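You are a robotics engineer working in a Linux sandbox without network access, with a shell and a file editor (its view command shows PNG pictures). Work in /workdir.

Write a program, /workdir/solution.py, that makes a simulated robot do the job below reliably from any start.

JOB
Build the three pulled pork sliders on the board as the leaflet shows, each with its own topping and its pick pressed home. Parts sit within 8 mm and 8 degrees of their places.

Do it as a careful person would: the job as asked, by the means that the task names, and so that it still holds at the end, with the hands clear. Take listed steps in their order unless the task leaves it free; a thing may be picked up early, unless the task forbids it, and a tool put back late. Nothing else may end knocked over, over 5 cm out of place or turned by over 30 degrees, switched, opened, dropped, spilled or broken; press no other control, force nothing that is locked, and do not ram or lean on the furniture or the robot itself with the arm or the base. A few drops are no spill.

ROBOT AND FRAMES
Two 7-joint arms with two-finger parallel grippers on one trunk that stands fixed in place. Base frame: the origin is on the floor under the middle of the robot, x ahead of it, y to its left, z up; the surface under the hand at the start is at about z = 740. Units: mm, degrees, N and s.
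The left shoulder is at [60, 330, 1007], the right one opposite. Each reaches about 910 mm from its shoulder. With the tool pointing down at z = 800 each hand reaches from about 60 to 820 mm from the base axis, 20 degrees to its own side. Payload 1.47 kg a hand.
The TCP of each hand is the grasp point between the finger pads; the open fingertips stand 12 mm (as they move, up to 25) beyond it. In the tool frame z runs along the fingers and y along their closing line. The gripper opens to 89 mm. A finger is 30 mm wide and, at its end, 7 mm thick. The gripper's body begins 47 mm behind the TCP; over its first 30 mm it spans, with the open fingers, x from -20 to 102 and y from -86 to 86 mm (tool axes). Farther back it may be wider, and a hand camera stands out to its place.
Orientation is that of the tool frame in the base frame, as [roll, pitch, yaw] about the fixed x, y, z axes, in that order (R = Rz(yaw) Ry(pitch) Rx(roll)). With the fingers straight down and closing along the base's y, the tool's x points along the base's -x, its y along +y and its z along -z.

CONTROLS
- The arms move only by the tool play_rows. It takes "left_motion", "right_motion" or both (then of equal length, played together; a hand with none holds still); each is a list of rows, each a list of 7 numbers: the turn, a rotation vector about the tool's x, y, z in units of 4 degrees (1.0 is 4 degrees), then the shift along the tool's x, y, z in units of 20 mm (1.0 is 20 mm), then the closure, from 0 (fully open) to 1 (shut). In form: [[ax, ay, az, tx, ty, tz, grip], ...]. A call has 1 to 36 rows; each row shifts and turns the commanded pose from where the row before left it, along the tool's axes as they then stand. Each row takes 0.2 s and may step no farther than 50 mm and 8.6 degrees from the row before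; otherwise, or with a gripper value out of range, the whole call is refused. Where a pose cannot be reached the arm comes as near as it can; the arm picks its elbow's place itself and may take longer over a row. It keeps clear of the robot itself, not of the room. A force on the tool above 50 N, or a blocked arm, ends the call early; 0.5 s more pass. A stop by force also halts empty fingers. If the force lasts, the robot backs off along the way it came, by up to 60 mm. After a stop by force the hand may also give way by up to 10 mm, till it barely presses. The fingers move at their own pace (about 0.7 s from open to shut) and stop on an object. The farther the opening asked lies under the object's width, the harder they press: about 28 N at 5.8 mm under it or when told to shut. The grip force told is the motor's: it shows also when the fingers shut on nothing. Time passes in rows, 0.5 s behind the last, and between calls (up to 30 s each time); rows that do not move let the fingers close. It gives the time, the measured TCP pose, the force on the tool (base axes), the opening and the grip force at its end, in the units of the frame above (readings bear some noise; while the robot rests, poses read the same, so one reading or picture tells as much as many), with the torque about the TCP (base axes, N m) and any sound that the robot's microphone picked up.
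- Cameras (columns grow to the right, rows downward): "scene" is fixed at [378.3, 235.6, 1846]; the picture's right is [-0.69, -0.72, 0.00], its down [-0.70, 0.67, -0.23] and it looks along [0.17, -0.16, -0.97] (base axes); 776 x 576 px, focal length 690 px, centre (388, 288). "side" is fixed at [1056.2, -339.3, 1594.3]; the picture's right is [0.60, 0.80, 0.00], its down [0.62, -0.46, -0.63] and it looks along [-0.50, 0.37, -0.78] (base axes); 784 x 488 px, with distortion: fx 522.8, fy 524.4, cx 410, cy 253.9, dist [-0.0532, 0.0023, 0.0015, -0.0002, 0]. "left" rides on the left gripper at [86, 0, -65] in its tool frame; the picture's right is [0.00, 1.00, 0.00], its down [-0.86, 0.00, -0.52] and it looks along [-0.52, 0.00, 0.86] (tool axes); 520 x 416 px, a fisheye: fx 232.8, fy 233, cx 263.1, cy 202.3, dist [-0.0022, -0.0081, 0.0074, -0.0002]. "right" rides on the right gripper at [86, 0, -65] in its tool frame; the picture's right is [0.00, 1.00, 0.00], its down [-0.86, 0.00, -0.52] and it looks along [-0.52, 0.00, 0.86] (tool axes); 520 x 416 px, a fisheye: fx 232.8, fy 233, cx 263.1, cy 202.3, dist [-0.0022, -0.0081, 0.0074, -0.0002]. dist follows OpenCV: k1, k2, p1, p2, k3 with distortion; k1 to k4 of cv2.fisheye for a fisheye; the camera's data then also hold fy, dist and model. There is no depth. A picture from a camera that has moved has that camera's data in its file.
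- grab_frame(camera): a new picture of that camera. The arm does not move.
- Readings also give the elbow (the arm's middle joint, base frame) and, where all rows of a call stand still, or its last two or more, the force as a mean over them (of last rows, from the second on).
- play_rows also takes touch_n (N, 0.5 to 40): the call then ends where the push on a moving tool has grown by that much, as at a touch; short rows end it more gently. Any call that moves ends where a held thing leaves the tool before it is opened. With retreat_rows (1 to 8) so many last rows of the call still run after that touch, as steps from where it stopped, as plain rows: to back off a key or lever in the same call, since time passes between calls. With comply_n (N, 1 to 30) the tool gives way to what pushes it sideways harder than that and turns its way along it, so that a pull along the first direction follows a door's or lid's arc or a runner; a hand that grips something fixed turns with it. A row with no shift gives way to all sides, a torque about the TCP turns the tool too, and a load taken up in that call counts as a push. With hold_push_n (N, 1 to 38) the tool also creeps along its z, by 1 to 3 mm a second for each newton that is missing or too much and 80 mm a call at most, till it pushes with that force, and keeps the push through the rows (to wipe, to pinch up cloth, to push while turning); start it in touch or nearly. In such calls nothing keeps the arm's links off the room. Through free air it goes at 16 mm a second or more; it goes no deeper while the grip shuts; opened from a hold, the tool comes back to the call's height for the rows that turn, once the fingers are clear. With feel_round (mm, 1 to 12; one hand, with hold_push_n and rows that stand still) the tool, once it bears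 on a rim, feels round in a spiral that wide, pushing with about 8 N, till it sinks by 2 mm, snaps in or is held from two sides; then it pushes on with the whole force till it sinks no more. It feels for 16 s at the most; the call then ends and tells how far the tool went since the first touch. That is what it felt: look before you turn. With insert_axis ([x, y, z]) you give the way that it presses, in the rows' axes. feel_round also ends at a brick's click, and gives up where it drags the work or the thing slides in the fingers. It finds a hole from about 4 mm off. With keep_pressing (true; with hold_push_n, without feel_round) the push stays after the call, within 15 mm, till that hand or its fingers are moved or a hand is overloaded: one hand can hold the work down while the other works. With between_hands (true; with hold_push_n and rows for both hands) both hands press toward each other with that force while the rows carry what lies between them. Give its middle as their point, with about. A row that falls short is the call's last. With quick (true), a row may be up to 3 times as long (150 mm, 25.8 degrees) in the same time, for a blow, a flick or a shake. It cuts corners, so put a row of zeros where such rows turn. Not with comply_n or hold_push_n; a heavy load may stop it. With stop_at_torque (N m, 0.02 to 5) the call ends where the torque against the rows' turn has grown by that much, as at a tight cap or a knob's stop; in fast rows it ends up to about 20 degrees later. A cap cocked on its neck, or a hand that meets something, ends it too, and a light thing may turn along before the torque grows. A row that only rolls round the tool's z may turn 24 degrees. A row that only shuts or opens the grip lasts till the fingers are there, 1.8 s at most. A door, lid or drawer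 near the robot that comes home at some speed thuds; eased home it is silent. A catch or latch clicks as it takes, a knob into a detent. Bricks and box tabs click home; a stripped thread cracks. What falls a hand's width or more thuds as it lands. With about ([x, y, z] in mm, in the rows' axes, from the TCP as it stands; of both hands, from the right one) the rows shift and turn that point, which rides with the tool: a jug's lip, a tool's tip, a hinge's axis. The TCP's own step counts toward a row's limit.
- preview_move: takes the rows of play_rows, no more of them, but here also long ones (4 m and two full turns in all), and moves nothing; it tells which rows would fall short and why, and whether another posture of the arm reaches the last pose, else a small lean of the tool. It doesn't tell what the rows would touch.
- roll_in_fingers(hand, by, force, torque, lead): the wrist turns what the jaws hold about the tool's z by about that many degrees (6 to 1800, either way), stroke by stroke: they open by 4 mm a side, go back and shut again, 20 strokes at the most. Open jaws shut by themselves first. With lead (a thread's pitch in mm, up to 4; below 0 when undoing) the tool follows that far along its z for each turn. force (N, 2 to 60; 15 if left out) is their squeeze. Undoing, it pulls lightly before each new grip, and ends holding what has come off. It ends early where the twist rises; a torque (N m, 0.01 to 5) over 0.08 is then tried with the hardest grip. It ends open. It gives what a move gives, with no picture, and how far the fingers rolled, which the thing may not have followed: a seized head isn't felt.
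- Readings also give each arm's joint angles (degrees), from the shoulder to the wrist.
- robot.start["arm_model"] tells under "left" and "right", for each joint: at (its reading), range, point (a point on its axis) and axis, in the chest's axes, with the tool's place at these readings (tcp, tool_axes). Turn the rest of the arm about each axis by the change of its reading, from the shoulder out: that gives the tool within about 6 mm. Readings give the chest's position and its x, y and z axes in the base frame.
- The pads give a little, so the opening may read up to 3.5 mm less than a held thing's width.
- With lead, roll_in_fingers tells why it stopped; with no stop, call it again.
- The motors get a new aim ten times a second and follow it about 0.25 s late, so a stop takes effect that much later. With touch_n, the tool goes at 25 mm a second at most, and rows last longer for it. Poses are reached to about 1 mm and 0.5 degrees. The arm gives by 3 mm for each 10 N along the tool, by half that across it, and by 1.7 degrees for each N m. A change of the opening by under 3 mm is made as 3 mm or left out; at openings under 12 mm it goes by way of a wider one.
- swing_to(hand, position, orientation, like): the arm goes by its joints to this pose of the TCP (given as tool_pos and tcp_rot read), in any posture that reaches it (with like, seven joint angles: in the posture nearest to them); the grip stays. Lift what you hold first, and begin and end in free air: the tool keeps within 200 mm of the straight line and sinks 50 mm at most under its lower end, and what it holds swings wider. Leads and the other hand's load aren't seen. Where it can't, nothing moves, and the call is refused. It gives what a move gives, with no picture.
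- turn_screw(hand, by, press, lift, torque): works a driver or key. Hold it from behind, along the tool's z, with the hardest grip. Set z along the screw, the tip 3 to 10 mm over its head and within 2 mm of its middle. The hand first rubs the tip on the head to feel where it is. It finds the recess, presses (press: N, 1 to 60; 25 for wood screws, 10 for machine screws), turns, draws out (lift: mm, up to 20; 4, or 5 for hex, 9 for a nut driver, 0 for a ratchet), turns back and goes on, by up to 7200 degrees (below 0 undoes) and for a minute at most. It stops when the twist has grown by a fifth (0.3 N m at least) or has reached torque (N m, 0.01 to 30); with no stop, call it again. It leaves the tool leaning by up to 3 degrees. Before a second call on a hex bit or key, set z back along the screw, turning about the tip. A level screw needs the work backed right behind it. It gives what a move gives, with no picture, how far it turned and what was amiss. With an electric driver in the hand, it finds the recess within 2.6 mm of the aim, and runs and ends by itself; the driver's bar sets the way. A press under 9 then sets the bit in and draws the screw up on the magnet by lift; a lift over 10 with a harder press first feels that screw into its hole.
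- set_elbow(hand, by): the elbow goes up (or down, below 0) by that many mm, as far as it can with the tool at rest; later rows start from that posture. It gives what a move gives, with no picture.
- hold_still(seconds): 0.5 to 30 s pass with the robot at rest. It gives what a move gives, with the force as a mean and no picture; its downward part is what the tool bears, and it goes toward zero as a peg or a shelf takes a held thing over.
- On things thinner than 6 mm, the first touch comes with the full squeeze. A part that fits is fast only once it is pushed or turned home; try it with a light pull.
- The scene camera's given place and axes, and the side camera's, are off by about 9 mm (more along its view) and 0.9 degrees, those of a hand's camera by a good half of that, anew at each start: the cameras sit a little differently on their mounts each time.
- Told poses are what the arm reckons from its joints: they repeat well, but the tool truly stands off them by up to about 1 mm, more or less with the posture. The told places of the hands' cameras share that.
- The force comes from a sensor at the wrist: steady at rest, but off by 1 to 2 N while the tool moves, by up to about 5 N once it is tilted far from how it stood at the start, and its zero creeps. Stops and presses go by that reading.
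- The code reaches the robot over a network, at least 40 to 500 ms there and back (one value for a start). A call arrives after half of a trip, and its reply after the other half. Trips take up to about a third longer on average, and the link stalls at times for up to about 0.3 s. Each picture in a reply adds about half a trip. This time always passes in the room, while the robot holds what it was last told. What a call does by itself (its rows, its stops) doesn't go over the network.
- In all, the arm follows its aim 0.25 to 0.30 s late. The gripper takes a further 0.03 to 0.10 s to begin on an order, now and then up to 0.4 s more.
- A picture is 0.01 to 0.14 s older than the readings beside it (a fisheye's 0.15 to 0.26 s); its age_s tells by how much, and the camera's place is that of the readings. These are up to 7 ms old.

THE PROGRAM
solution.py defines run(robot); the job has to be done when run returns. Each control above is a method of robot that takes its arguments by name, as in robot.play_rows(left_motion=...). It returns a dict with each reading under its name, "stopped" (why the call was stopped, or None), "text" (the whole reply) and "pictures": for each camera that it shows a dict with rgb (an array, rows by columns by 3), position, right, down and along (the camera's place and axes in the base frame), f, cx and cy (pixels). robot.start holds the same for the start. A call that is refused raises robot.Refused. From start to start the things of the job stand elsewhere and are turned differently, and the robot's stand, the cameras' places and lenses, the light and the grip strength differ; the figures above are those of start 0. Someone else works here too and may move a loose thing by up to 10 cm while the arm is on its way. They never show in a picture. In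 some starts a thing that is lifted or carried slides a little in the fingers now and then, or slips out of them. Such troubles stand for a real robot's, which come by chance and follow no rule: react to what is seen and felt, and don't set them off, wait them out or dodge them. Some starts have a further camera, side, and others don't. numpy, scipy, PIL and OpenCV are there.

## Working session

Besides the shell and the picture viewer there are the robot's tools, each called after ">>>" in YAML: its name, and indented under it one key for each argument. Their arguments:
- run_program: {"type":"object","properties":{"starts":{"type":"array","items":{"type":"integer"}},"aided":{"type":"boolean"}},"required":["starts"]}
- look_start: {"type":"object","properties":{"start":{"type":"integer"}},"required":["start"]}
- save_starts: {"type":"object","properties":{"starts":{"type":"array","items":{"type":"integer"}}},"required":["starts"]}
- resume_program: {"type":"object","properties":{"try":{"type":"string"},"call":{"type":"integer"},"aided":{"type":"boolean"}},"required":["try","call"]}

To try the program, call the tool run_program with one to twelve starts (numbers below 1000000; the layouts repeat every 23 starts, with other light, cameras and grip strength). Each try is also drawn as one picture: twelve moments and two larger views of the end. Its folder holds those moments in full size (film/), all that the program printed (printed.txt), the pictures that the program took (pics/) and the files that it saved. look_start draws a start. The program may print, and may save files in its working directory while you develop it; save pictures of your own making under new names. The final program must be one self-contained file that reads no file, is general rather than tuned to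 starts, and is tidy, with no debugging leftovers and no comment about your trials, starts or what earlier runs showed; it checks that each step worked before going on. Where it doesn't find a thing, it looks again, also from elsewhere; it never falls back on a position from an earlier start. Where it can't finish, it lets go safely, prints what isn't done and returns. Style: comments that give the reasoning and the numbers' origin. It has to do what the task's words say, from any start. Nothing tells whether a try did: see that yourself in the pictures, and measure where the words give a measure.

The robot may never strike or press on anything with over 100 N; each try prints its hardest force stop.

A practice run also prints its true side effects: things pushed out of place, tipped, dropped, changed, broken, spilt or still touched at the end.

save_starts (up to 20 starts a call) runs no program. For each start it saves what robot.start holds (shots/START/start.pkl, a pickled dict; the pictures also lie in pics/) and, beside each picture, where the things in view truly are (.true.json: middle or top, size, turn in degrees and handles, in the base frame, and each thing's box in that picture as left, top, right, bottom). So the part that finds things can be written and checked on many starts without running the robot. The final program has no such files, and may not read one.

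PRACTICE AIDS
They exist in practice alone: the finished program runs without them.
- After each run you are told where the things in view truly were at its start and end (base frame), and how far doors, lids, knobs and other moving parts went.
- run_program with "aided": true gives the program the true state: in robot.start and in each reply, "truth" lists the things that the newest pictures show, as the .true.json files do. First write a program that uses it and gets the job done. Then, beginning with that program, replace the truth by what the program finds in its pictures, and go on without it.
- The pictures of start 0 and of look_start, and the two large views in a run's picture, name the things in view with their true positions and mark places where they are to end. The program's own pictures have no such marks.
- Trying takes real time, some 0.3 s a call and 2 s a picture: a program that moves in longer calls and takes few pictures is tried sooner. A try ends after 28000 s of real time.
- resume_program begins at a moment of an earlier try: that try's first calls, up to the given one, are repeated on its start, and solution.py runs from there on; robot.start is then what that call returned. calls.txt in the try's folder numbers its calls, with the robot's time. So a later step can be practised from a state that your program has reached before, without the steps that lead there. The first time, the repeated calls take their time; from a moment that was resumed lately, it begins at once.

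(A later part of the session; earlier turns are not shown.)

```bash
cd /workdir && for r in "058_start251 105 122" "058_start251 290 375" "058_start203 445 600"; do set -- $r; echo == $1; awk -v a=$2 -v b=$3 '$1>=a && $1<=b' runs/$1/printed.txt | sed 's/the held thing left the tool; the commanded/LEFT/; s/\.0//g' | grep -v " found " | cut -c1-140; done; grep -c " grip " runs/058_start251/printed.txt
```

```text
== 058_start251
108   191    >> stopped in row 2 (right hand): LEFT  (41.2, 4.4, [561.5, -266, 774])
109   192   grip 40.4 1.2 [-0.1  0.4  0.4]
113   198 CYC 40 the pickle slipped out of the fingers
120   210    ~ AT pickle slice [520, -163, 755] tilt 18 pic 23
== 058_start251
296   508   grip 42.8 1.3 [ 0.  -0.7  1. ]
301   518 CYC 42.5 the pickle slipped out of the fingers
308   529    ~ AT pickle slice [537, -191, 759] tilt 0 pic 54
316   537   tumbled [ 536.9 -191.3  758.3] lean 30 towards 115 score 0.75
324   556   grip 44.4 4.7 [-0.8  0.3  2.6]
324   556   laying flat left turn -32 skew -15 lean 29
325   557    >> stopped in row 3 (left hand): LEFT p (42, 0.1, [536.4, -189.7, 808.8])
328   561 CYC 40 the pickle slipped out of the fingers
332   571    ~ AT pickle slice [540, -192, 759] tilt 0 pic 61
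340   579   tumbled [ 539.5 -192.4  758.5] lean 27 towards 98 score 0.74
348   597   grip 42.8 1.9 [-1.5 -0.3  1.3]
348   597   laying flat left turn -35 skew 0 lean 27
352   608    >> stopped in row 14 (left hand): LEFT  (42.8, 1.1, [350.1, -101.2, 766.1])
365   622   tumbled [345.3 -93.3 743.4] lean 1 towards -50 score 0.53
368   627    ~ AT pickle slice [283, -128, 745] tilt 1 pic 73
373   635    ~ AT pickle slice [276, -131, 745] tilt 0 pic 74
373   635 mounts [[2.33, -2.44, -0.97, 0.23, -09, 07], [-2.48, -0.76, -1.83, 0.27, 0.13, -0.11]]
== 058_start203
450   723    ~ AT bun bottom [675, 308, 752] tilt 0 pic 69
455   731   grip 52 2.7 [-0.6  0.   0.8]
456   733    >> stopped in row 8 (left hand): LEFT p (50, 0, [583.2, 194.6, 794.9])
459   736 CYC 50 the bun bottom slipped out of the fingers
464   742    ~ AT bun bottom [614, 221, 748] tilt 0 pic 71
472   753   tumbled [613.5 222.2 752.2] lean 10 towards -8 score 0.77
483   771   grip 52.9 2.6 [-0.6 -0.3  0.4]
499   798   grip 51.2 2.4 [-0.9  0.3  1.3]
513   820   grip 52.9 2.6 [-0.8  0.1  0.3]
514   822    >> stopped in row 7 (left hand): LEFT p (51.7, 0.1, [593.4, 206.1, 795.1])
517   826 CYC 51.5 the bun bottom slipped out of the fingers
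522   831    ~ AT bun bottom [621, 230, 754] tilt 17 pic 83
530   841   tumbled [621.  231.  756.6] lean 18 towards -99 score 0.77
537   855   grip 52.4 2.1 [ 0.2  0.1 -0.4]
537   855   laying flat left turn -74 skew 15 lean -17
541   865    >> stopped in row 13 (left hand): the force on the tool changed by as much as  (52.4, 2.5, [422.1, -19.8, 766.4])
546   876    ~ AT bun bottom [427, -26, 748] tilt 0 pic 90
554   885   tumbled [425.9 -24.3 751.7] lean 10 towards 54 score 0.77
565   903   grip 51.2 2.5 [-0.2 -1.1  2.4]
567   910    >> right hand out of reach, approached as far as the arm can: row 20 (row 20: 
567   910   short [ -6.8 -61.7  -0.8] 62.1057702434562 [ 49.7  84.3 -30.8  23.3  35.3  46.   -7.2]
567   910 CYC 50 the bun bottom did not get to its place
586   939   tumbled [425.4 -23.4 752.2] lean 10 towards 34 score 0.76
597   955    >> stopped in row 2 (right hand): LEFT  (53.6, 5.9, [425.6, -22.5, 769.2])
598   956   grip 52 1.8 [-0.4 -0.6 -0.4]
600   962    >> right hand out of reach, approached as far as the arm can: row 20 (row 20: 
600   962   short [ -9.2 -60.1  -0.1] 60.76613935492388 [43.5 83.6  1.3 21.9 -1.8 44.8  0.8]
600   962 CYC 51.5 the bun bottom did not get to its place
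17
```

```bash
cd /workdir && cat mk.sh && wc -l w/p1.py w/p2.py w/p3.py && cat w/p1.py
```

```text
#!/bin/bash
# ./mk.sh -> development build with harness;  ./mk.sh final -> clean file
cd /workdir; cat w/p1.py w/p2.py w/p3.py > w/sol.py
if [ "$1" = final ]; then grep -v '# DBG$' w/sol.py > solution.py; else cat w/sol.py w/harness.py > solution.py; fi
python3 -m py_compile solution.py && python3 -m pyflakes solution.py 2>/dev/null
true
  500 w/p1.py
  194 w/p2.py
  654 w/p3.py
 1348 total
"""Builds the three pulled pork sliders on the board, layer by layer as the leaflet shows.

The fixed scene camera only tells roughly where things are. All fine work goes by the hand cameras, which are first
calibrated on the rings printed on the board. Each part is then sighted from two heights, gripped lightly, measured
again in the fingers beside its stack, set down by touch and checked from above. A step that fails raises Trouble:
the hands let go, the part is searched for, laid face up again if it has tumbled, and the step is done anew.

Lengths are in mm, angles in degrees and forces in N, in the base frame. A part's "foot" is the middle of its
underside. A "heading" is the direction, about the base's z, toward which the fingers lean.
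"""

from collections import namedtuple
from itertools import chain

import cv2
import numpy as np
from scipy.ndimage import binary_erosion, maximum_filter1d
from scipy.optimize import least_squares
from scipy.spatial.transform import Rotation

# ---------------------------------------------------------------- the things

# Heights: the table's is given; the others add the measured sizes of the things that stand on it.
TABLE_Z = 740.0
DISH_Z, RIM_Z = 744.0, 753.0  # floor and rim of the three dishes
BOARD_Z = 758.0
HOLDER_Z, PICK_REST_Z = 768.0, 747.0  # top of the picks' holder, and the point of a pick that stands in it
LEVELS = (DISH_Z, 764.0, 785.0, 805.0)  # heights to search at, from a dish up to a topped stack, about 20 apart
WORK_AREA = (280, 880, -640, 700)  # x from, x to, y from, y to: as much of the table as the arms reach

BOARD_HALF = np.array([145.0, 58.0])  # the board measures 290 by 116
RING_RADIUS, RING_PITCH = 33.3, 88.0  # the three rings printed along its middle

# A hue is (log red/green, log green/blue) less the table's, which cancels the light and the camera's colour cast.
# A third number tells how much more log red than the table the thing has in full light, and so when it clips.
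# All are measured in the hand cameras' pictures.
TABLE_HUE, WOOD_HUE = (0.0, 0.0, 0.0), (0.44, 0.56, 0.85)

# squeeze: the opening that holds the part with about 4 N, or with 2 N for the springy buns and pickle, on which the
# force swings as the fingers close. It lies under the width, as the pads and the food give.
# hue, back: of the upper and the lower face. grain: the scatter of log brightness over the upper face.
# outline: (radius, height) of the rings that can make up the part's silhouette; of a pick, those of its head.
Part = namedtuple("Part", "name radius height squeeze hue back grain outline")
DOME = ((28.3, 2), (28.3, 8), (26, 15), (19, 22), (8, 26.5))
HEAD = ((4.8, 46), (5.9, 49), (5.9, 56), (4.3, 60))
BOTTOM = Part("bun bottom", 29, 16, 51.5, (0.37, 0.55, 1.0), (0.60, 0.94, 0.9), 0.0, ((27.0, 2), (27.6, 16)))
PORK = Part("pulled pork", 27, 18, 50.7, (0.51, 0.42, 0.6), (0.50, 0.38, 0.6), 0.12, ((26.7, 0), (26.7, 16)))
COLESLAW = Part("coleslaw", 25, 10, 45.7, (0.23, 0.43, 1.0), (0.23, 0.45, 1.0), 0.044, ((24.3, 0), (24.3, 10)))
PICKLE = Part("pickle", 24, 10, 42.5, (0.21, 0.86, 0.85), (-0.02, 1.30, 0.2), 0.038, ((22.5, 0), (22.5, 10)))
ONION = Part("onion", 25, 10, 46.0, (0.36, 0.08, 1.05), (1.10, -0.50, 0.6), 0.076, ((24.3, 0), (24.3, 10)))
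TOP = Part("bun top", 29, 27, 51.5, (0.58, 0.86, 0.9), (0.58, 0.92, 0.9), 0.044, DOME)
YELLOW = Part("yellow pick", 7, 60, 0, (0.39, 1.42, 1.0), None, 0, HEAD)
GREEN = Part("green pick", 7, 60, 0, (-0.36, 0.73, -0.1), None, 0, HEAD)
PURPLE = Part("purple pick", 7, 60, 0, (0.60, -0.48, 0.25), None, 0, HEAD)

# The leaflet's steps, each from the left slider to the right one.
LAYERS = [(BOTTOM,) * 3, (PORK,) * 3, (COLESLAW, PICKLE, ONION), (TOP,) * 3]
PICKS = (YELLOW, GREEN, PURPLE)
PARTS = (BOTTOM, PORK, COLESLAW, PICKLE, ONION, TOP) + PICKS

PICK_DEPTH = 21.0  # how far under the bun's crown the point of a pick sits when it is home
ALLOWED = 4.5  # of the job's 8 mm; the rest is left for the error of measuring
DENT_FORCE = 7.0  # soft food keeps a dent from here on

# ---------------------------------------------------------------- the robot

CAMERA_IN_TOOL = np.array([86.0, 0.0, -65.0])
FULL_GAP = 89.0
TILT = 30.0  # at this lean of the tool its camera looks straight down, and the arm reaches farther
TRAVEL_Z = 915.0  # a finished slider is 868 high, and the fingertips stand up to 25 beyond the TCP
HIGH_Z = 980.0  # for swings, which may sink by 50, and for wide views
STILL = [0] * 6
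UP = np.array([0.0, 0.0, 1.0])


class Trouble(Exception):
    """A step went wrong in a way that a fresh attempt may mend."""


def unit(degrees):
    """Level unit vectors in these directions."""
    angle = np.radians(degrees)
    return np.stack([np.cos(angle), np.sin(angle), np.zeros_like(angle)], -1)


def apart(a, b):
    """Distance by the first two coordinates, as seen from above."""
    return np.linalg.norm(np.asarray(a)[..., :2] - np.asarray(b)[..., :2], axis=-1)


def at_height(point, z):
    return np.array([point[0], point[1], z])


def normalised(vectors):
    return vectors / (np.linalg.norm(vectors, axis=-1, keepdims=True) + 1e-9)


def square(centre, half):
    return centre[0] - half, centre[0] + half + 0.01, centre[1] - half, centre[1] + half + 0.01


def grid(area, z, step):
    """Points that cover an area at the height z, with x along the rows."""
    x, y = np.meshgrid(np.arange(area[0], area[1], step), np.arange(area[2], area[3], step), indexing="ij")
    return np.dstack([x, y, np.full(x.shape, z)])


SPOKES = unit(np.arange(0, 360, 7.5))


# ---------------------------------------------------------------- pictures

TO_RGB = np.array([[3, 3, 3], [2, -1, -1], [1, 1, -2]]) / 3  # from a colour back to its log red, green and blue


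class View:
    """A picture that is read at points of the room. Its colours are (log brightness, hue), less the table's."""

    def __init__(self, picture, mount=np.zeros(6)):
        self.picture = picture
        self.set_mount(mount)
        rgb = cv2.GaussianBlur(picture["rgb"].astype(np.float32), (0, 0), 0.6)
        red, green, blue = np.log(rgb + 6).transpose(2, 0, 1)  # the 6 keeps the grain small in the dark
        colour = np.dstack([(red + green + blue) / 3, red - green, green - blue])
        lit = colour[::4, ::4][rgb[::4, ::4].mean(2) > 24]  # without the black fingers and the fisheye's border
        # The blue table is the coldest thing in view: begin with the coldest eighth and home in on its cluster.
        warmth = lit[:, 1] + lit[:, 2]
        table = np.median(lit[warmth <= np.percentile(warmth, 12)], 0)
        for _ in range(4):
            table = np.median(lit[np.linalg.norm(lit[:, 1:] - table[1:], axis=1) < 0.08], 0)
        self.colour = colour - table
        self.ceiling = np.log(255 + 6) - table @ TO_RGB

    def set_mount(self, mount):
        """Corrects the camera's told pose by a shift and a turn in its own axes."""
        told = np.array([self.picture[key] for key in ("right", "down", "along")], float)
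        self.position = np.array(self.picture["position"], float) + mount[:3] @ told
        self.axes = Rotation.from_rotvec(mount[3:], degrees=True).as_matrix() @ told

    def project(self, points):
        lens = self.picture
        x, y, z = np.moveaxis((points - self.position) @ self.axes.T, -1, 0)
        if lens.get("model") == "fisheye":
            off_axis = np.hypot(x, y) + 1e-9
            angle = np.arctan2(off_axis, z)
            scale = angle * np.polyval([*lens["dist"][3::-1], 1], angle ** 2) / off_axis
        else:
            scale = 1 / np.maximum(z, 1e-3)
        return np.stack([lens["cx"] + lens["f"] * x * scale,
                         lens["cy"] + lens.get("fy", lens["f"]) * y * scale], -1)

    def sample(self, points):
        """The colours at these points; NaN outside the picture."""
        pixels = self.project(points).astype(np.float32)
        colour = cv2.remap(self.colour, pixels.reshape(-1, pixels.shape[-2], 2), None,
                           cv2.INTER_LINEAR, borderValue=(np.nan,) * 3)
        return colour.reshape(*pixels.shape[:-1], 3)

    def across(self, points, normals, offsets):
        """Colour profiles across an edge. Each is the mean of four lines side by side, against the grain."""
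        lines = points[:, None] + offsets[:, None] * normals[:, None]
        side = np.cross(normals, UP)[:, None]
        return np.mean([self.sample(lines + k * side) for k in (-1.2, -0.4, 0.4, 1.2)], 0)

    def onto(self, points, z):
        """Slides points along their lines of sight to the height z."""
        ray = points - self.position
        return self.position + ray * ((z - self.position[2]) / ray[..., 2])[..., None]

    def likeness(self, colour, hue, spread=(0.08, 0.13)):
        """1 for the very hue, falling off as a bell. Green/blue scatters more than red/green.

        A bright camera clips a light thing, so what a colour lacks of blue, green or red for the hue does not count
        where it would lie over the ceiling, as far as such a thing can get there.
        """
        lack = np.subtract(hue[:2], colour[..., 1:])
        red, green, blue = np.moveaxis(colour @ TO_RGB - self.ceiling, -1, 0)
        hidden = np.maximum(hue[2] - np.cumsum([0, *hue[:2]]) - self.ceiling, 0)
        lack[..., 1] += np.clip(blue - lack[..., 1], 0, hidden[2])
        lack += np.multiply.outer(np.clip(green + lack[..., 1], 0, hidden[1]), [1, -1])
        lack[..., 0] -= np.clip(red + lack[..., 0], 0, hidden[0])
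        return np.nan_to_num(np.exp(-0.5 * ((lack / spread) ** 2).sum(-1)))

    def shows(self, points, hue, spread=(0.08, 0.13)):
        return self.likeness(self.sample(points), hue, spread)

    def covered(self, points):
        """Where anything but the bare table is seen."""
        return self.shows(points, TABLE_HUE, (0.12, 0.18)) < 0.3


def peak(score, offsets):
    """Each row's peak: its offset, refined by a parabola, and its height, which is 0 where there is no true peak."""
    score = np.nan_to_num(score, nan=-9)
    i = score[:, 1:-1].argmax(1) + 1
    before, top, after = (score[np.arange(len(i)), i + k] for k in (-1, 0, 1))
    real = (top >= np.maximum(before, after)) & (np.minimum(before, after) > -9)
    shift = 0.5 * (before - after) / np.minimum(before - 2 * top + after, -1e-9)
    return offsets[i] + np.clip(shift, -1, 1) * (offsets[1] - offsets[0]), np.where(real, top, 0)


# ---------------------------------------------------------------- seeing the board, whose pose is (x, y, yaw)

def ring_centres(board):
    return at_height(board, BOARD_Z) + np.outer([-1, 0, 1], unit(board[2])) * RING_PITCH


def spot_board(view):
    """The rough pose of a board-sized patch of wood with none in a margin of 20 round it, or None."""
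    points = grid(WORK_AREA, BOARD_Z, 5)
    wood = view.shows(points, WOOD_HUE, (0.12, 0.2)).astype(np.float32)
    offsets = grid(square((0, 0), 170), 0, 5)
    best, board = 0.35, None  # a full view scores near 1, so this lets an arm hide half of the board
    for yaw in range(0, 180, 4):
        beyond = (np.abs(offsets @ unit(np.array([yaw, yaw + 90])).T) - BOARD_HALF).max(-1)
        inner, outer = beyond < 0, (beyond > 0) & (beyond < 20)
        kernel = (inner / inner.sum() - outer / outer.sum()).astype(np.float32)
        score = cv2.filter2D(wood, -1, kernel, borderType=cv2.BORDER_CONSTANT)
        if score.max() > best:
            best = score.max()
            board = np.array([*points[np.unravel_index(score.argmax(), score.shape)][:2], yaw], float)
    return board


def fit_board(view, known):
    """Refines a pose by the board's four edges, which stay in view when the rings are built over; or gives None."""
    board, scale = known, 1.0  # the scale takes up an error in the camera's distance
    for reach in (20, 8, 4):
        points, normals = [], []
        for turn, (out, length) in zip(range(0, 360, 90), [BOARD_HALF, BOARD_HALF[::-1]] * 2):
            normal, along = unit(board[2] + turn), unit(board[2] + turn + 90)
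            edge = at_height(board, BOARD_Z) + scale * out * normal
            if (view.position - edge) @ normal > 0:
                edge[2] = TABLE_Z  # this side faces the camera, so the wood ends down at the table
            points += [edge + s * along for s in np.linspace(16 - length, length - 16, 24)]  # corners are round
            normals += [normal] * 24
        points, normals = np.array(points), np.array(normals)
        offsets = np.arange(-reach - 3, reach + 3.1, 0.5)
        colour = view.across(points, normals, offsets)
        # From wood to table the warmth drops by 1. An edge counts only with wood 3 inside and table 3 outside.
        warmth = colour[..., 1] + colour[..., 2]
        at, drop = peak(warmth[:, 3:-9] - warmth[:, 9:-3], offsets[6:-6])
        index = np.rint((at - offsets[0]) / 0.5).astype(int)
        inside, outside = (colour[np.arange(len(at)), index + k] for k in (-6, 6))
        keep = ((drop > 0.3) & (view.likeness(outside, TABLE_HUE, (0.15, 0.2)) > 0.4)
                & (view.likeness(inside, WOOD_HUE, (0.15, 0.2)) > 0.4))
        # The unknowns are x, y, yaw and scale (in per cent); weak priors hold those that no edge shows.
        arms = points - at_height(board, 0)
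        design = np.c_[normals[:, :2], np.radians(np.cross(arms, normals)[:, 2]), (arms * normals).sum(1) / 100]
        fit = least_squares(lambda d: np.r_[(design @ d - at)[keep], d * [0.02, 0.02, 0.02, 0.2]],
                            np.zeros(4), loss="soft_l1" if reach > 8 else "cauchy", f_scale=reach / 6)
        board, scale = board + fit.x[:3], scale + fit.x[3] / 100
    ends, sides = (keep & (np.abs(design @ fit.x - at) < 1.5)).reshape(2, 2, 24).sum((0, 2))
    if min(ends, sides) >= 12 and abs(scale - 1) < 0.25:  # half an edge of either kind fixes the pose
        return board
    # With both ends hidden, the long sides can still confirm that the board has stayed where it was.
    unmoved = sides >= 16 and apart(ring_centres(board), ring_centres(known)).max() < 4
    return known if unmoved else None


def calibrate(views, boards):
    """The error of a hand camera's mount and the board's pose that make the rings agree in all views."""
    normals = np.tile(SPOKES, (3, 1))
    ring = np.repeat(np.arange(3), len(SPOKES))
    prior = np.array([0.4, 0.4, 0.4, 4, 4, 4])  # the mount is told to about 5 mm and half a degree
    solution = np.r_[np.zeros(6), boards[-1]]
    for reach in (12, 5):
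        offsets = np.arange(-reach, reach + 0.1, 0.5)
        sightings = []
        for view, board in zip(views, boards):
            # A ring is a line that is darker than the wood 2 to either side of it.
            points = ring_centres(board)[ring] + RING_RADIUS * normals
            light = view.across(points, normals, offsets)[..., 0]
            at, depth = peak(np.minimum(light[:, :-8], light[:, 8:]) - light[:, 4:-4], offsets[4:-4])
            rays = (points + at[:, None] * normals - view.position) @ view.axes.T
            on_wood = (depth > 0.05) & (view.shows(points - 6 * normals, WOOD_HUE, (0.15, 0.2)) > 0.4)
            sightings.append((view, rays[on_wood], ring[on_wood]))

        def misses(unknown):
            out = []
            for view, rays, which in sightings:
                view.set_mount(unknown[:6])
                points = view.onto(view.position + rays @ view.axes, BOARD_Z)
                out.append(apart(points, ring_centres(unknown[6:])[which]) - RING_RADIUS)
            return np.concatenate(out)

        solution = least_squares(lambda u: np.r_[misses(u), u[:6] * prior], solution, loss="soft_l1").x
        miss = np.abs(misses(solution))
        boards = [solution[6:]] * len(views)
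    if len(miss) < 60 * len(views) or np.median(miss) > 0.7:  # over a ring in each view, to within a pixel
        raise Trouble("the board's rings do not agree between the pictures")
    print("  calibrated", len(miss), np.percentile(miss, [50, 90]).round(2).tolist(), solution.round(2).tolist())  # DBG
    return solution[:6], solution[6:]


# ---------------------------------------------------------------- seeing parts that lie flat

# swell: by how much the radius looks larger than it should. support: the share of the outline that is seen.
Fix = namedtuple("Fix", "foot swell support")


def eye_level(part):
    """The height of the part's widest ring, by which it is located."""
    return max(part.outline)[1]


def silhouette(view, part, foot):
    """The outermost point of the part along each spoke, as this camera sees it."""
    z = foot[2] + part.outline[-1][1]
    circles = np.array([view.onto(foot + height * UP + radius * SPOKES, z) for radius, height in part.outline])
    return circles[(circles * SPOKES).sum(-1).argmax(0), np.arange(len(SPOKES))]


def part_likeness(view, colour, part):
    """Strong hues change more with the light, and a pick's small head blends with what lies behind it."""
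    return view.likeness(colour, part.hue, 0.05 + 0.05 * np.abs(part.hue[:2]) * [1, 2] * (2 if part in PICKS else 1))


def could_be(view, colour, part):
    """The colour has to fit this part, and no other part much better. Clipped ones can fit several alike."""
    scores = {kind: part_likeness(view, colour, kind) for kind in PARTS}
    return scores[part] > max(0.1, 0.6 * max(scores.values()))


def measure(view, part, foot, reach):
    """Fits the part's silhouette to the picture within reach of foot, at that height. Gives a Fix, or None.

    Buns on wood differ little in colour, so the part's own colour is learnt from its core, and an edge is where a
    profile passes from that to whatever lies outside.
    """
    foot = np.array(foot, float)
    band = int(min(5, round(part.radius / 2)))  # samples, 0.5 apart, on either side of an edge
    kernel = np.r_[-np.linspace(0.4, 1.6, band), 0, np.linspace(1.6, 0.4, band)] / band
    design = np.c_[SPOKES[:, :2], np.ones(len(SPOKES))]  # the unknowns are x, y and the swell
    for reach, core_size in ((reach, 0.55), (2, 0.8), (1, 0.85)):
        points = silhouette(view, part, foot)
        middle = points.mean(0)
        core = view.sample(middle + np.linspace(0.25, core_size, 10)[:, None, None] * (points - middle)).reshape(-1, 3)
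        core = core[view.likeness(core, part.hue, (0.3, 0.45)) > 0.5]
        if len(core) < 200:  # of 480
            return None
        weight = np.linalg.inv(np.cov(core.T) + np.diag([0.15, 0.025, 0.035]) ** 2)  # shade changes the hue little
        limit = np.ceil(1.5 * reach) + 3 + band / 2
        offsets = np.arange(-limit, limit + 0.1, 0.5)
        change = view.across(points, SPOKES, offsets) - core.mean(0)
        windows = np.lib.stride_tricks.sliding_window_view(change, 2 * band + 1, axis=1)
        outside = windows[..., band + 2:].mean(-1)
        direction = outside @ weight
        contrast = (direction * outside).sum(-1)
        share = np.einsum("ijk,ijkl->ijl", direction, windows) / (contrast[..., None] + 1e-9)
        edge = np.nan_to_num(np.clip(share, 0, 1) @ kernel * contrast / (contrast + 5))
        offsets = offsets[band:-band]
        # Try every whole shift, so that no neighbouring edge captures the fit; then refine on the edges near the best.
        span = np.arange(-reach, reach + 0.1)
        guesses = np.stack(np.meshgrid(span, span, np.arange(-2, 2.1) * part.radius / 25), -1).reshape(-1, 3)
        index = np.rint((guesses @ design.T - offsets[0]) / 0.5).astype(int)
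        best = guesses[edge[np.arange(len(SPOKES)), index].sum(1).argmax()]
        at, strength = peak(np.where(np.abs(offsets - (design @ best)[:, None]) <= 2.6, edge, np.nan), offsets)
        keep = strength > 0.2
        fit = least_squares(lambda d: np.r_[(design @ d - at)[keep], 0.2 * (d - best)], best,
                            loss="cauchy", f_scale=0.7)
        z = foot[2] + eye_level(part)
        foot[:2] += (view.onto(middle + [*fit.x[:2], 0], z) - view.onto(middle, z))[:2]
    support = (keep & (np.abs(design @ fit.x - at) < 1.5)).mean()
    if support < 0.35 or not could_be(view, np.median(core, 0), part):  # a third of a circle still gives its middle
        return None
    return Fix(foot, fit.x[2], support)


def spot(view, part, area, base):
    """The feet of all parts of this kind that lie face up in the area, at about the height base."""
    step = 2 if part.radius > 10 else 1.5
    radius = max(part.outline)[0]
    points = grid(area, base + eye_level(part), step)
    colour = np.nan_to_num(view.sample(points))
    size = int(radius * 1.1 / step) | 1
    score = part_likeness(view, cv2.blur(colour, (size, size)), part)
    if score.max() < 0.3:
        return []
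    # The hue alone would also fit the board and the leaflet, so a round edge of the right size has to go with it.
    colour = cv2.GaussianBlur(colour, (0, 0), 0.8) * np.float32([0.5, 2, 1.5])
    rim = 0
    for spoke in SPOKES[::3]:
        inner, outer = (np.roll(colour, -np.rint(spoke[:2] * r / step).astype(int), (0, 1))
                        for r in (radius - 3, radius + 3))
        rim = rim + np.minimum(np.linalg.norm(inner - outer, axis=2) / 0.25, 1) / len(SPOKES[::3])
    score = (np.sqrt(score) * rim ** 2).astype(np.float32)
    tops = (score > 0.35) & (score == cv2.dilate(score, np.ones((size | 7, size | 7), np.uint8)))
    found = []
    for point in points[tops][np.argsort(-score[tops])][:8]:
        fix = measure(view, part, at_height(point, base), max(3, part.radius // 5))
        if fix and fix.support > 0.5 and all(apart(fix.foot, other) > part.radius for other in found):
            found.append(fix.foot)
    return found


def triangulate(part, sightings):
    """The foot, with its height, from several (view, foot); and by how much the lines of sight miss it."""
    rays = [(view.position, view.onto(foot + eye_level(part) * UP, view.position[2] - 1) - view.position)
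            for view, foot in sightings]
    design = np.vstack([np.c_[np.eye(2), ray[:2]] for _, ray in rays])
    target = np.concatenate([origin[:2] + ray[:2] * origin[2] for origin, ray in rays])
    point = np.linalg.lstsq(design, target, rcond=None)[0]
    return point - eye_level(part) * UP, np.abs(design @ point - target).max()


def find_hole(view, foot):
    """The hole in a bun top's crown, or None: a spot that is an eighth darker than its surroundings."""
    points = grid(square(foot, 12), foot[2] + TOP.height, 0.25)
    light = np.nan_to_num(view.sample(points)[..., 0])
    dark = cv2.GaussianBlur(light, (0, 0), 16) - cv2.GaussianBlur(light, (0, 0), 4)  # over 4 mm and over 1 mm
    darkest = points[np.unravel_index(dark.argmax(), dark.shape)]
    if dark.max() < 0.12 or apart(darkest, foot) > 7:
        return None
    weight = np.maximum(dark - dark.max() / 2, 0) * (apart(points, darkest) < 4)
    return np.average(points.reshape(-1, 3), 0, weight.ravel())


def face_up(view, part, foot):
    """Tells a flat part's sides apart by their hues, or, where these are alike, by the plainness of the underside."""
    points = grid(square(foot, 30), foot[2] + part.height, 0.5)
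    colour, core = np.nan_to_num(view.sample(points)), apart(points, foot) < 0.7 * part.radius
    if apart(part.hue, part.back) > 0.3:
        hue = colour[core].mean(0)[1:]
        return apart(hue, part.hue) < apart(hue, part.back)
    grain = cv2.GaussianBlur(colour[..., 0], (0, 0), 1.2) - cv2.GaussianBlur(colour[..., 0], (0, 0), 4)
    print("  grain %.3f" % grain[core].std())  # DBG
    return grain[core].std() > 0.55 * part.grain


# ---------------------------------------------------------------- seeing parts that have tumbled

def waist(part):
    """The height of the middle of the part's widest band. A tumbled part is given by this centre and its axis."""
    radii, heights = np.transpose(part.outline)
    return heights[radii > radii.max() - 1].mean()


def centre_height(part, lean):
    """How high the middle of a leaning disc stands above its lowest point."""
    return part.radius * np.abs(np.sin(np.radians(lean))) + part.height / 2 * np.abs(np.cos(np.radians(lean)))


def either_side(view, colour, part, slack=1.0):
    """Likeness to either face, or to a blend of both, as the rim and glare give it."""
    return np.max([view.likeness(colour, hue, slack * (0.07 + 0.1 * np.abs(hue[:2])) * [1, 1.5])
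                   for hue in np.linspace(part.hue, part.back, 4)], 0)


def farthest(part, axes, directions):
    """From the centre of a part with these axes to its farthest point in these directions."""
    radii, heights = (np.array(part.outline) - [0, waist(part)]).T
    along = (axes * directions).sum(-1, keepdims=True)
    ring = (heights * along + radii * np.sqrt(1.0001 - along ** 2)).argmax(-1)[..., None]
    return heights[ring] * axes + radii[ring] * normalised(directions - along * axes)


def rim_score(view, part, poses):
    """How well each (centre, axis) fits, from 0 to 1: the part's hue inside its silhouette, and an edge all along."""
    centres, axes = poses[:, None, :3], poses[:, None, 3:]
    distance = np.linalg.norm(centres - view.position, axis=-1, keepdims=True)
    sight = (centres - view.position) / distance
    first = normalised(np.cross(axes, sight))
    squash = 0.25 + 0.75 * np.abs((axes * sight).sum(-1, keepdims=True))  # spreads the points over a slim ellipse
    outward = normalised(squash * SPOKES[1::2, :1] * first + SPOKES[1::2, 1:2] * np.cross(sight, first))
    arms = farthest(part, axes, normalised(outward - sight * part.radius / distance))
    core, inner, outer = (view.sample(centres + arm) for arm in (0.55 * arms, arms - 2 * outward, arms + 2 * outward))
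    edge = np.nan_to_num(np.linalg.norm((inner - outer) * [0.5, 2, 1.5], axis=-1))
    rim = edge / (edge + 0.2) * either_side(view, inner, part, 1.5)
    return rim.mean(1) * np.sqrt(either_side(view, core, part).mean(1))


def fit_tumbled(views, part, centre):
    """Centre, upward axis and score. The score has many peaks, so poses are drawn ever closer round the best ones."""
    random = np.random.default_rng(0)
    poses = np.array([[*centre, *UP], [*centre, *-UP]])
    for spread in np.geomspace(1, 0.04, 12):
        drawn = random.choice(poses, 1200) + spread * random.normal(size=(1200, 6)) * np.repeat([12, 0.7], 3)
        drawn[:, 3:] = normalised(drawn[:, 3:])
        drawn[:, 2] = np.maximum(drawn[:, 2], TABLE_Z - 2 - farthest(part, drawn[:, 3:], -UP)[:, 2])  # not in the table
        drawn = np.vstack([poses, drawn])
        score = np.mean([rim_score(view, part, drawn) for view in views], 0)
        poses = drawn[np.argsort(-score)[:30]]
    return poses[0, :3], poses[0, 3:] * np.sign(poses[0, 5]), score.max()


def spot_tumbled(view, part, area, taken):
    """The best fit of such a part in the area, however it lies, leaving out those at the centres taken; or None."""
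    points = grid(area, BOARD_Z + 4, 3)
    colour = cv2.blur(np.nan_to_num(view.sample(points)), (3, 3))
    score = cv2.GaussianBlur(either_side(view, colour, part), (0, 0), 3)
    for centre in taken:
        score[apart(view.onto(points, centre[2]), centre) < part.radius] = 0
    tops = (score > 0.3) & (score == cv2.dilate(score, np.ones((15, 15), np.uint8)))
    fits = [fit_tumbled([view], part, point) for point in points[tops][np.argsort(-score[tops])][:8]]
    fits = [fit for fit in fits if all(apart(view.onto(fit[0], centre[2]), centre) > 15 for centre in taken)]
    return max(fits, key=lambda fit: fit[2], default=None)
```

```bash
cd /workdir && cat w/p2.py
```

```text
# ---------------------------------------------------------------- moving

def tool_axes(heading, tilt=TILT):
    """The tool's axes, as columns, with the fingers leaning toward heading and closing level across it."""
    ahead, lean = unit(heading), np.radians(tilt)
    x = np.cos(lean) * ahead + np.sin(lean) * UP
    z = np.sin(lean) * ahead - np.cos(lean) * UP
    return np.column_stack([x, np.cross(z, x), z])


def fingertip(gap):
    """How far beyond the TCP the tips stand. They swing on an arc, from 12 when open to 25 when shut."""
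    return np.interp(gap, [0, 18, 49, 58, 71, 89], [25, 25.5, 23.3, 21.9, 18.7, 12.7])


def underside(gap):
    """The points of the leaning gripper that can meet something, in the tool's axes: fingers, body and wrist."""
    tip = fingertip(gap)
    finger = [(0, tip), (7, tip), (13, tip - 18), (22, -18), (42, -40)]  # (outward from the pad, z); it is 30 wide
    points = [(x, side * (gap / 2 + out), z) for x in (-15, 0, 15) for side in (-1, 1) for out, z in finger]
    points += [(-20, y, -47) for y in np.linspace(-86, 86, 15)]
    points += [(-58, y, z) for y in (-22, -7, 7, 22) for z in (-80, -95, -110, -130)]
    return np.array(points)


def clear_height(position, shape, things):
    """The TCP height that keeps a shape 9 above all things within 20 of it. A thing is (x, y, radius, top)."""
    near = apart((position + shape)[:, None], things) < things[:, 2] + 20
    return (things[:, 3] + 9 - shape[:, None, 2])[near].max(initial=0)


class Hand:
    """One arm with its gripper and camera. It works in its shoulder's polar coordinates, which spares the wrist."""

    def __init__(self, robot, side):
        self.robot, self.side = robot, side
        self.outward = 1 if side == "left" else -1
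        self.shoulder = np.array([60.0, 330.0 * self.outward, 0.0])
        self.mount = np.zeros(6)
        self.asked_gap = FULL_GAP
        self.parked = False
        self.load = None
        self.heard = ""
        self.read(robot.start)

    def read(self, reply):
        self.position = np.array(reply[self.side + "_tool_pos"], float)
        self.axes = Rotation.from_euler("xyz", reply[self.side + "_tcp_rot"], degrees=True).as_matrix()
        self.heading = np.degrees(np.arctan2(self.axes[0, 1], -self.axes[1, 1]))
        self.tilt = np.degrees(np.arctan2(self.axes[:, 2] @ unit(self.heading), -self.axes[2, 2]))
        self.joints = np.array(reply[self.side + "_joint angles"], float)
        self.force = np.array(reply[self.side + "_wrist_force"], float)
        self.gap = reply[self.side + "_finger_gap"]
        self.grip_force = reply[self.side + "_finger_force"]
        self.stopped = reply["stopped"] or ""
        self.heard += str(reply.get("heard") or "")

    def azimuth(self, point):
        return np.degrees(np.arctan2(*(point - self.shoulder)[1::-1]))

    def strain(self, points, limit=770):
        """How far points lie outside the easy reach. The leaning tool gets from 340 to 838 from the shoulder."""
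        reach = apart(points, self.shoulder)
        return max(np.max(reach) - limit, 380 - np.min(reach), 0)

    def holds(self):
        """Empty fingers read up to 0.2 N at their asked opening, and more only when they are shut on each other."""
        return self.grip_force > 0.4 and self.gap > 5

    def play(self, steps, **options):
        rows = [[*map(float, step), 1 - self.asked_gap / FULL_GAP] for step in steps]
        self.parked = False
        for first in range(0, len(rows), 36):
            self.read(self.robot.play_rows(**{self.side + "_motion": rows[first:first + 36]}, **options))
            if self.stopped:
                break

    def route(self, target, heading, tilt=TILT, step=40):
        """Poses, a step apart, on an arc round the shoulder."""
        start, end = ([apart(p, self.shoulder), self.azimuth(p), p[2], h, t]
                      for p, h, t in ((self.position, self.heading, self.tilt), (target, heading, tilt)))
        change = np.subtract(end, start)
        length = np.linalg.norm([change[0], np.radians(change[1]) * max(start[0], end[0]), change[2]])
        count = int(np.ceil(max(length / step, np.hypot(*change[3:]) / 7.5, 1)))
        return [(self.shoulder + reach * unit(azimuth) + z * UP, tool_axes(h, t))
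                for reach, azimuth, z, h, t in np.linspace(start, end, count + 1)[1:]]

    def steps(self, poses):
        """Rows through these poses, in units of 4 degrees and 20 mm, and under a row's limit of 8.6 and 50."""
        position, axes = self.position, self.axes
        for next_position, next_axes in poses:
            turn = Rotation.from_matrix(axes.T @ next_axes).as_rotvec(degrees=True)
            shift = next_position - position
            count = int(max(np.linalg.norm(shift) / 45, np.linalg.norm(turn) / 8)) + 1
            for _ in range(count):
                yield [*turn / count / 4, *axes.T @ shift / count / 20]
                axes = axes @ Rotation.from_rotvec(turn / count, degrees=True).as_matrix()
            position = next_position
        yield STILL  # the arm follows a good row late

    def follow(self, poses, **options):
        """Goes through the poses and tells whether it got to the last, to within 3 mm and 3 degrees."""
        position, axes = poses[-1]
        for _ in range(4):
            self.play(self.steps(poses), **options)
            twist = np.degrees(Rotation.from_matrix(axes.T @ self.axes).magnitude())
            miss = max(np.linalg.norm(self.position - position), twist)
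            if not self.stopped and miss < 3:
                return True
            if not self.stopped: print("  short", self.position - position, miss, self.joints)  # DBG
            # Go on after a small miss, and after an alarm that the thing has left the tool while it is still held.
            near_miss = not self.stopped and miss < 15
            if not (near_miss or "left the tool" in self.stopped and self.holds()):
                break
            poses = poses[np.argmin([np.linalg.norm(place - self.position) for place, _ in poses]):]
        return False

    def move(self, target, heading=None, tilt=None, step=40, **options):
        heading = self.heading if heading is None else heading
        tilt = self.tilt if tilt is None else tilt
        return self.follow(self.route(target, heading, tilt, step), **options)

    def rise(self, z):
        for _ in range(3):
            if self.position[2] > z - 3 or self.move(at_height(self.position, z), tilt=TILT):
                return
        if self.position[2] < z - 15 and not self.swing(at_height(self.position, z), self.heading):
            raise Trouble("the %s hand cannot rise" % self.side)

    def posture(self, position, axes):
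        """Joint angles for a pose, by the arm's model, with the elbow up and the upper arm hardly rolled."""
        model = self.robot.start["arm_model"][self.side]
        chest = np.array(self.robot.start["chest position"])

        def miss(joints):
            turn, shift = np.eye(3), chest
            for point, axis, angle in zip(np.array(model["point"]), np.array(model["axis"]), joints - model["at"]):
                joint = Rotation.from_rotvec(axis * angle, degrees=True).as_matrix()
                turn, shift = turn @ joint, shift + turn @ (point - joint @ point)
            twist = Rotation.from_matrix(turn @ np.transpose(model["tool_axes"]) @ axes.T).as_rotvec()
            return np.r_[turn @ model["tcp"] + shift - position, 300 * twist, 0.05 * joints[2]]

        return least_squares(miss, [0, 30, 0, 100, 0, 20, 0], bounds=np.transpose(model["range"])).x

    def swing(self, position, heading, tilt=TILT):
        """Goes by the joints into the plain posture for a pose, and tells whether it got there."""
        axes = tool_axes(heading, tilt)
        self.parked = False
        try:
            self.read(self.robot.swing_to(
                hand=self.side, position=position.tolist(), like=self.posture(position, axes).tolist(),
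                orientation=Rotation.from_matrix(axes).as_euler("xyz", degrees=True).tolist()))
        except self.robot.Refused:
            return False
        return np.linalg.norm(self.position - position) < 3

    def travel(self, target, heading, tilt=TILT):
        """Goes through the free air. Rows can wind the arm's two rolling joints up; a swing unwinds them."""
        self.rise(TRAVEL_Z)
        wound_up = np.abs(self.joints[[2, 4]]).max() > 70
        if not wound_up and self.move(target, heading, tilt):
            return
        self.rise(HIGH_Z)
        if not (self.swing(at_height(target, max(target[2], HIGH_Z)), heading, tilt) and self.move(target)):
            raise Trouble("the %s hand does not get to %s" % (self.side, target.round()))

    def parking_pose(self):
        """High up on the hand's own side, out of the other arm's way and of the scene camera's view of the board."""
        heading = 25 * self.outward
        return self.shoulder + 480 * unit(heading) + HIGH_Z * UP, heading

    def park(self):
        if not self.parked:
            self.travel(*self.parking_pose())
            self.parked = True

    def set_gap(self, gap):
        self.asked_gap = gap
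        for _ in range(3):  # a call that ends early may leave the fingers on their way
            self.play([STILL] * 2)
            if not self.stopped:
                break

    def look(self):
        return View(self.robot.grab_frame(camera=self.side)["pictures"][self.side], self.mount)

    def look_down(self, point, z=TRAVEL_Z, short=0):
        """A picture from over the point, or from short of it, which puts the point farther from the fingers."""
        heading = self.azimuth(point)
        target = point - tool_axes(heading) @ CAMERA_IN_TOOL - short * unit(heading)
        self.travel(at_height(target, z), heading)
        return self.look()
```

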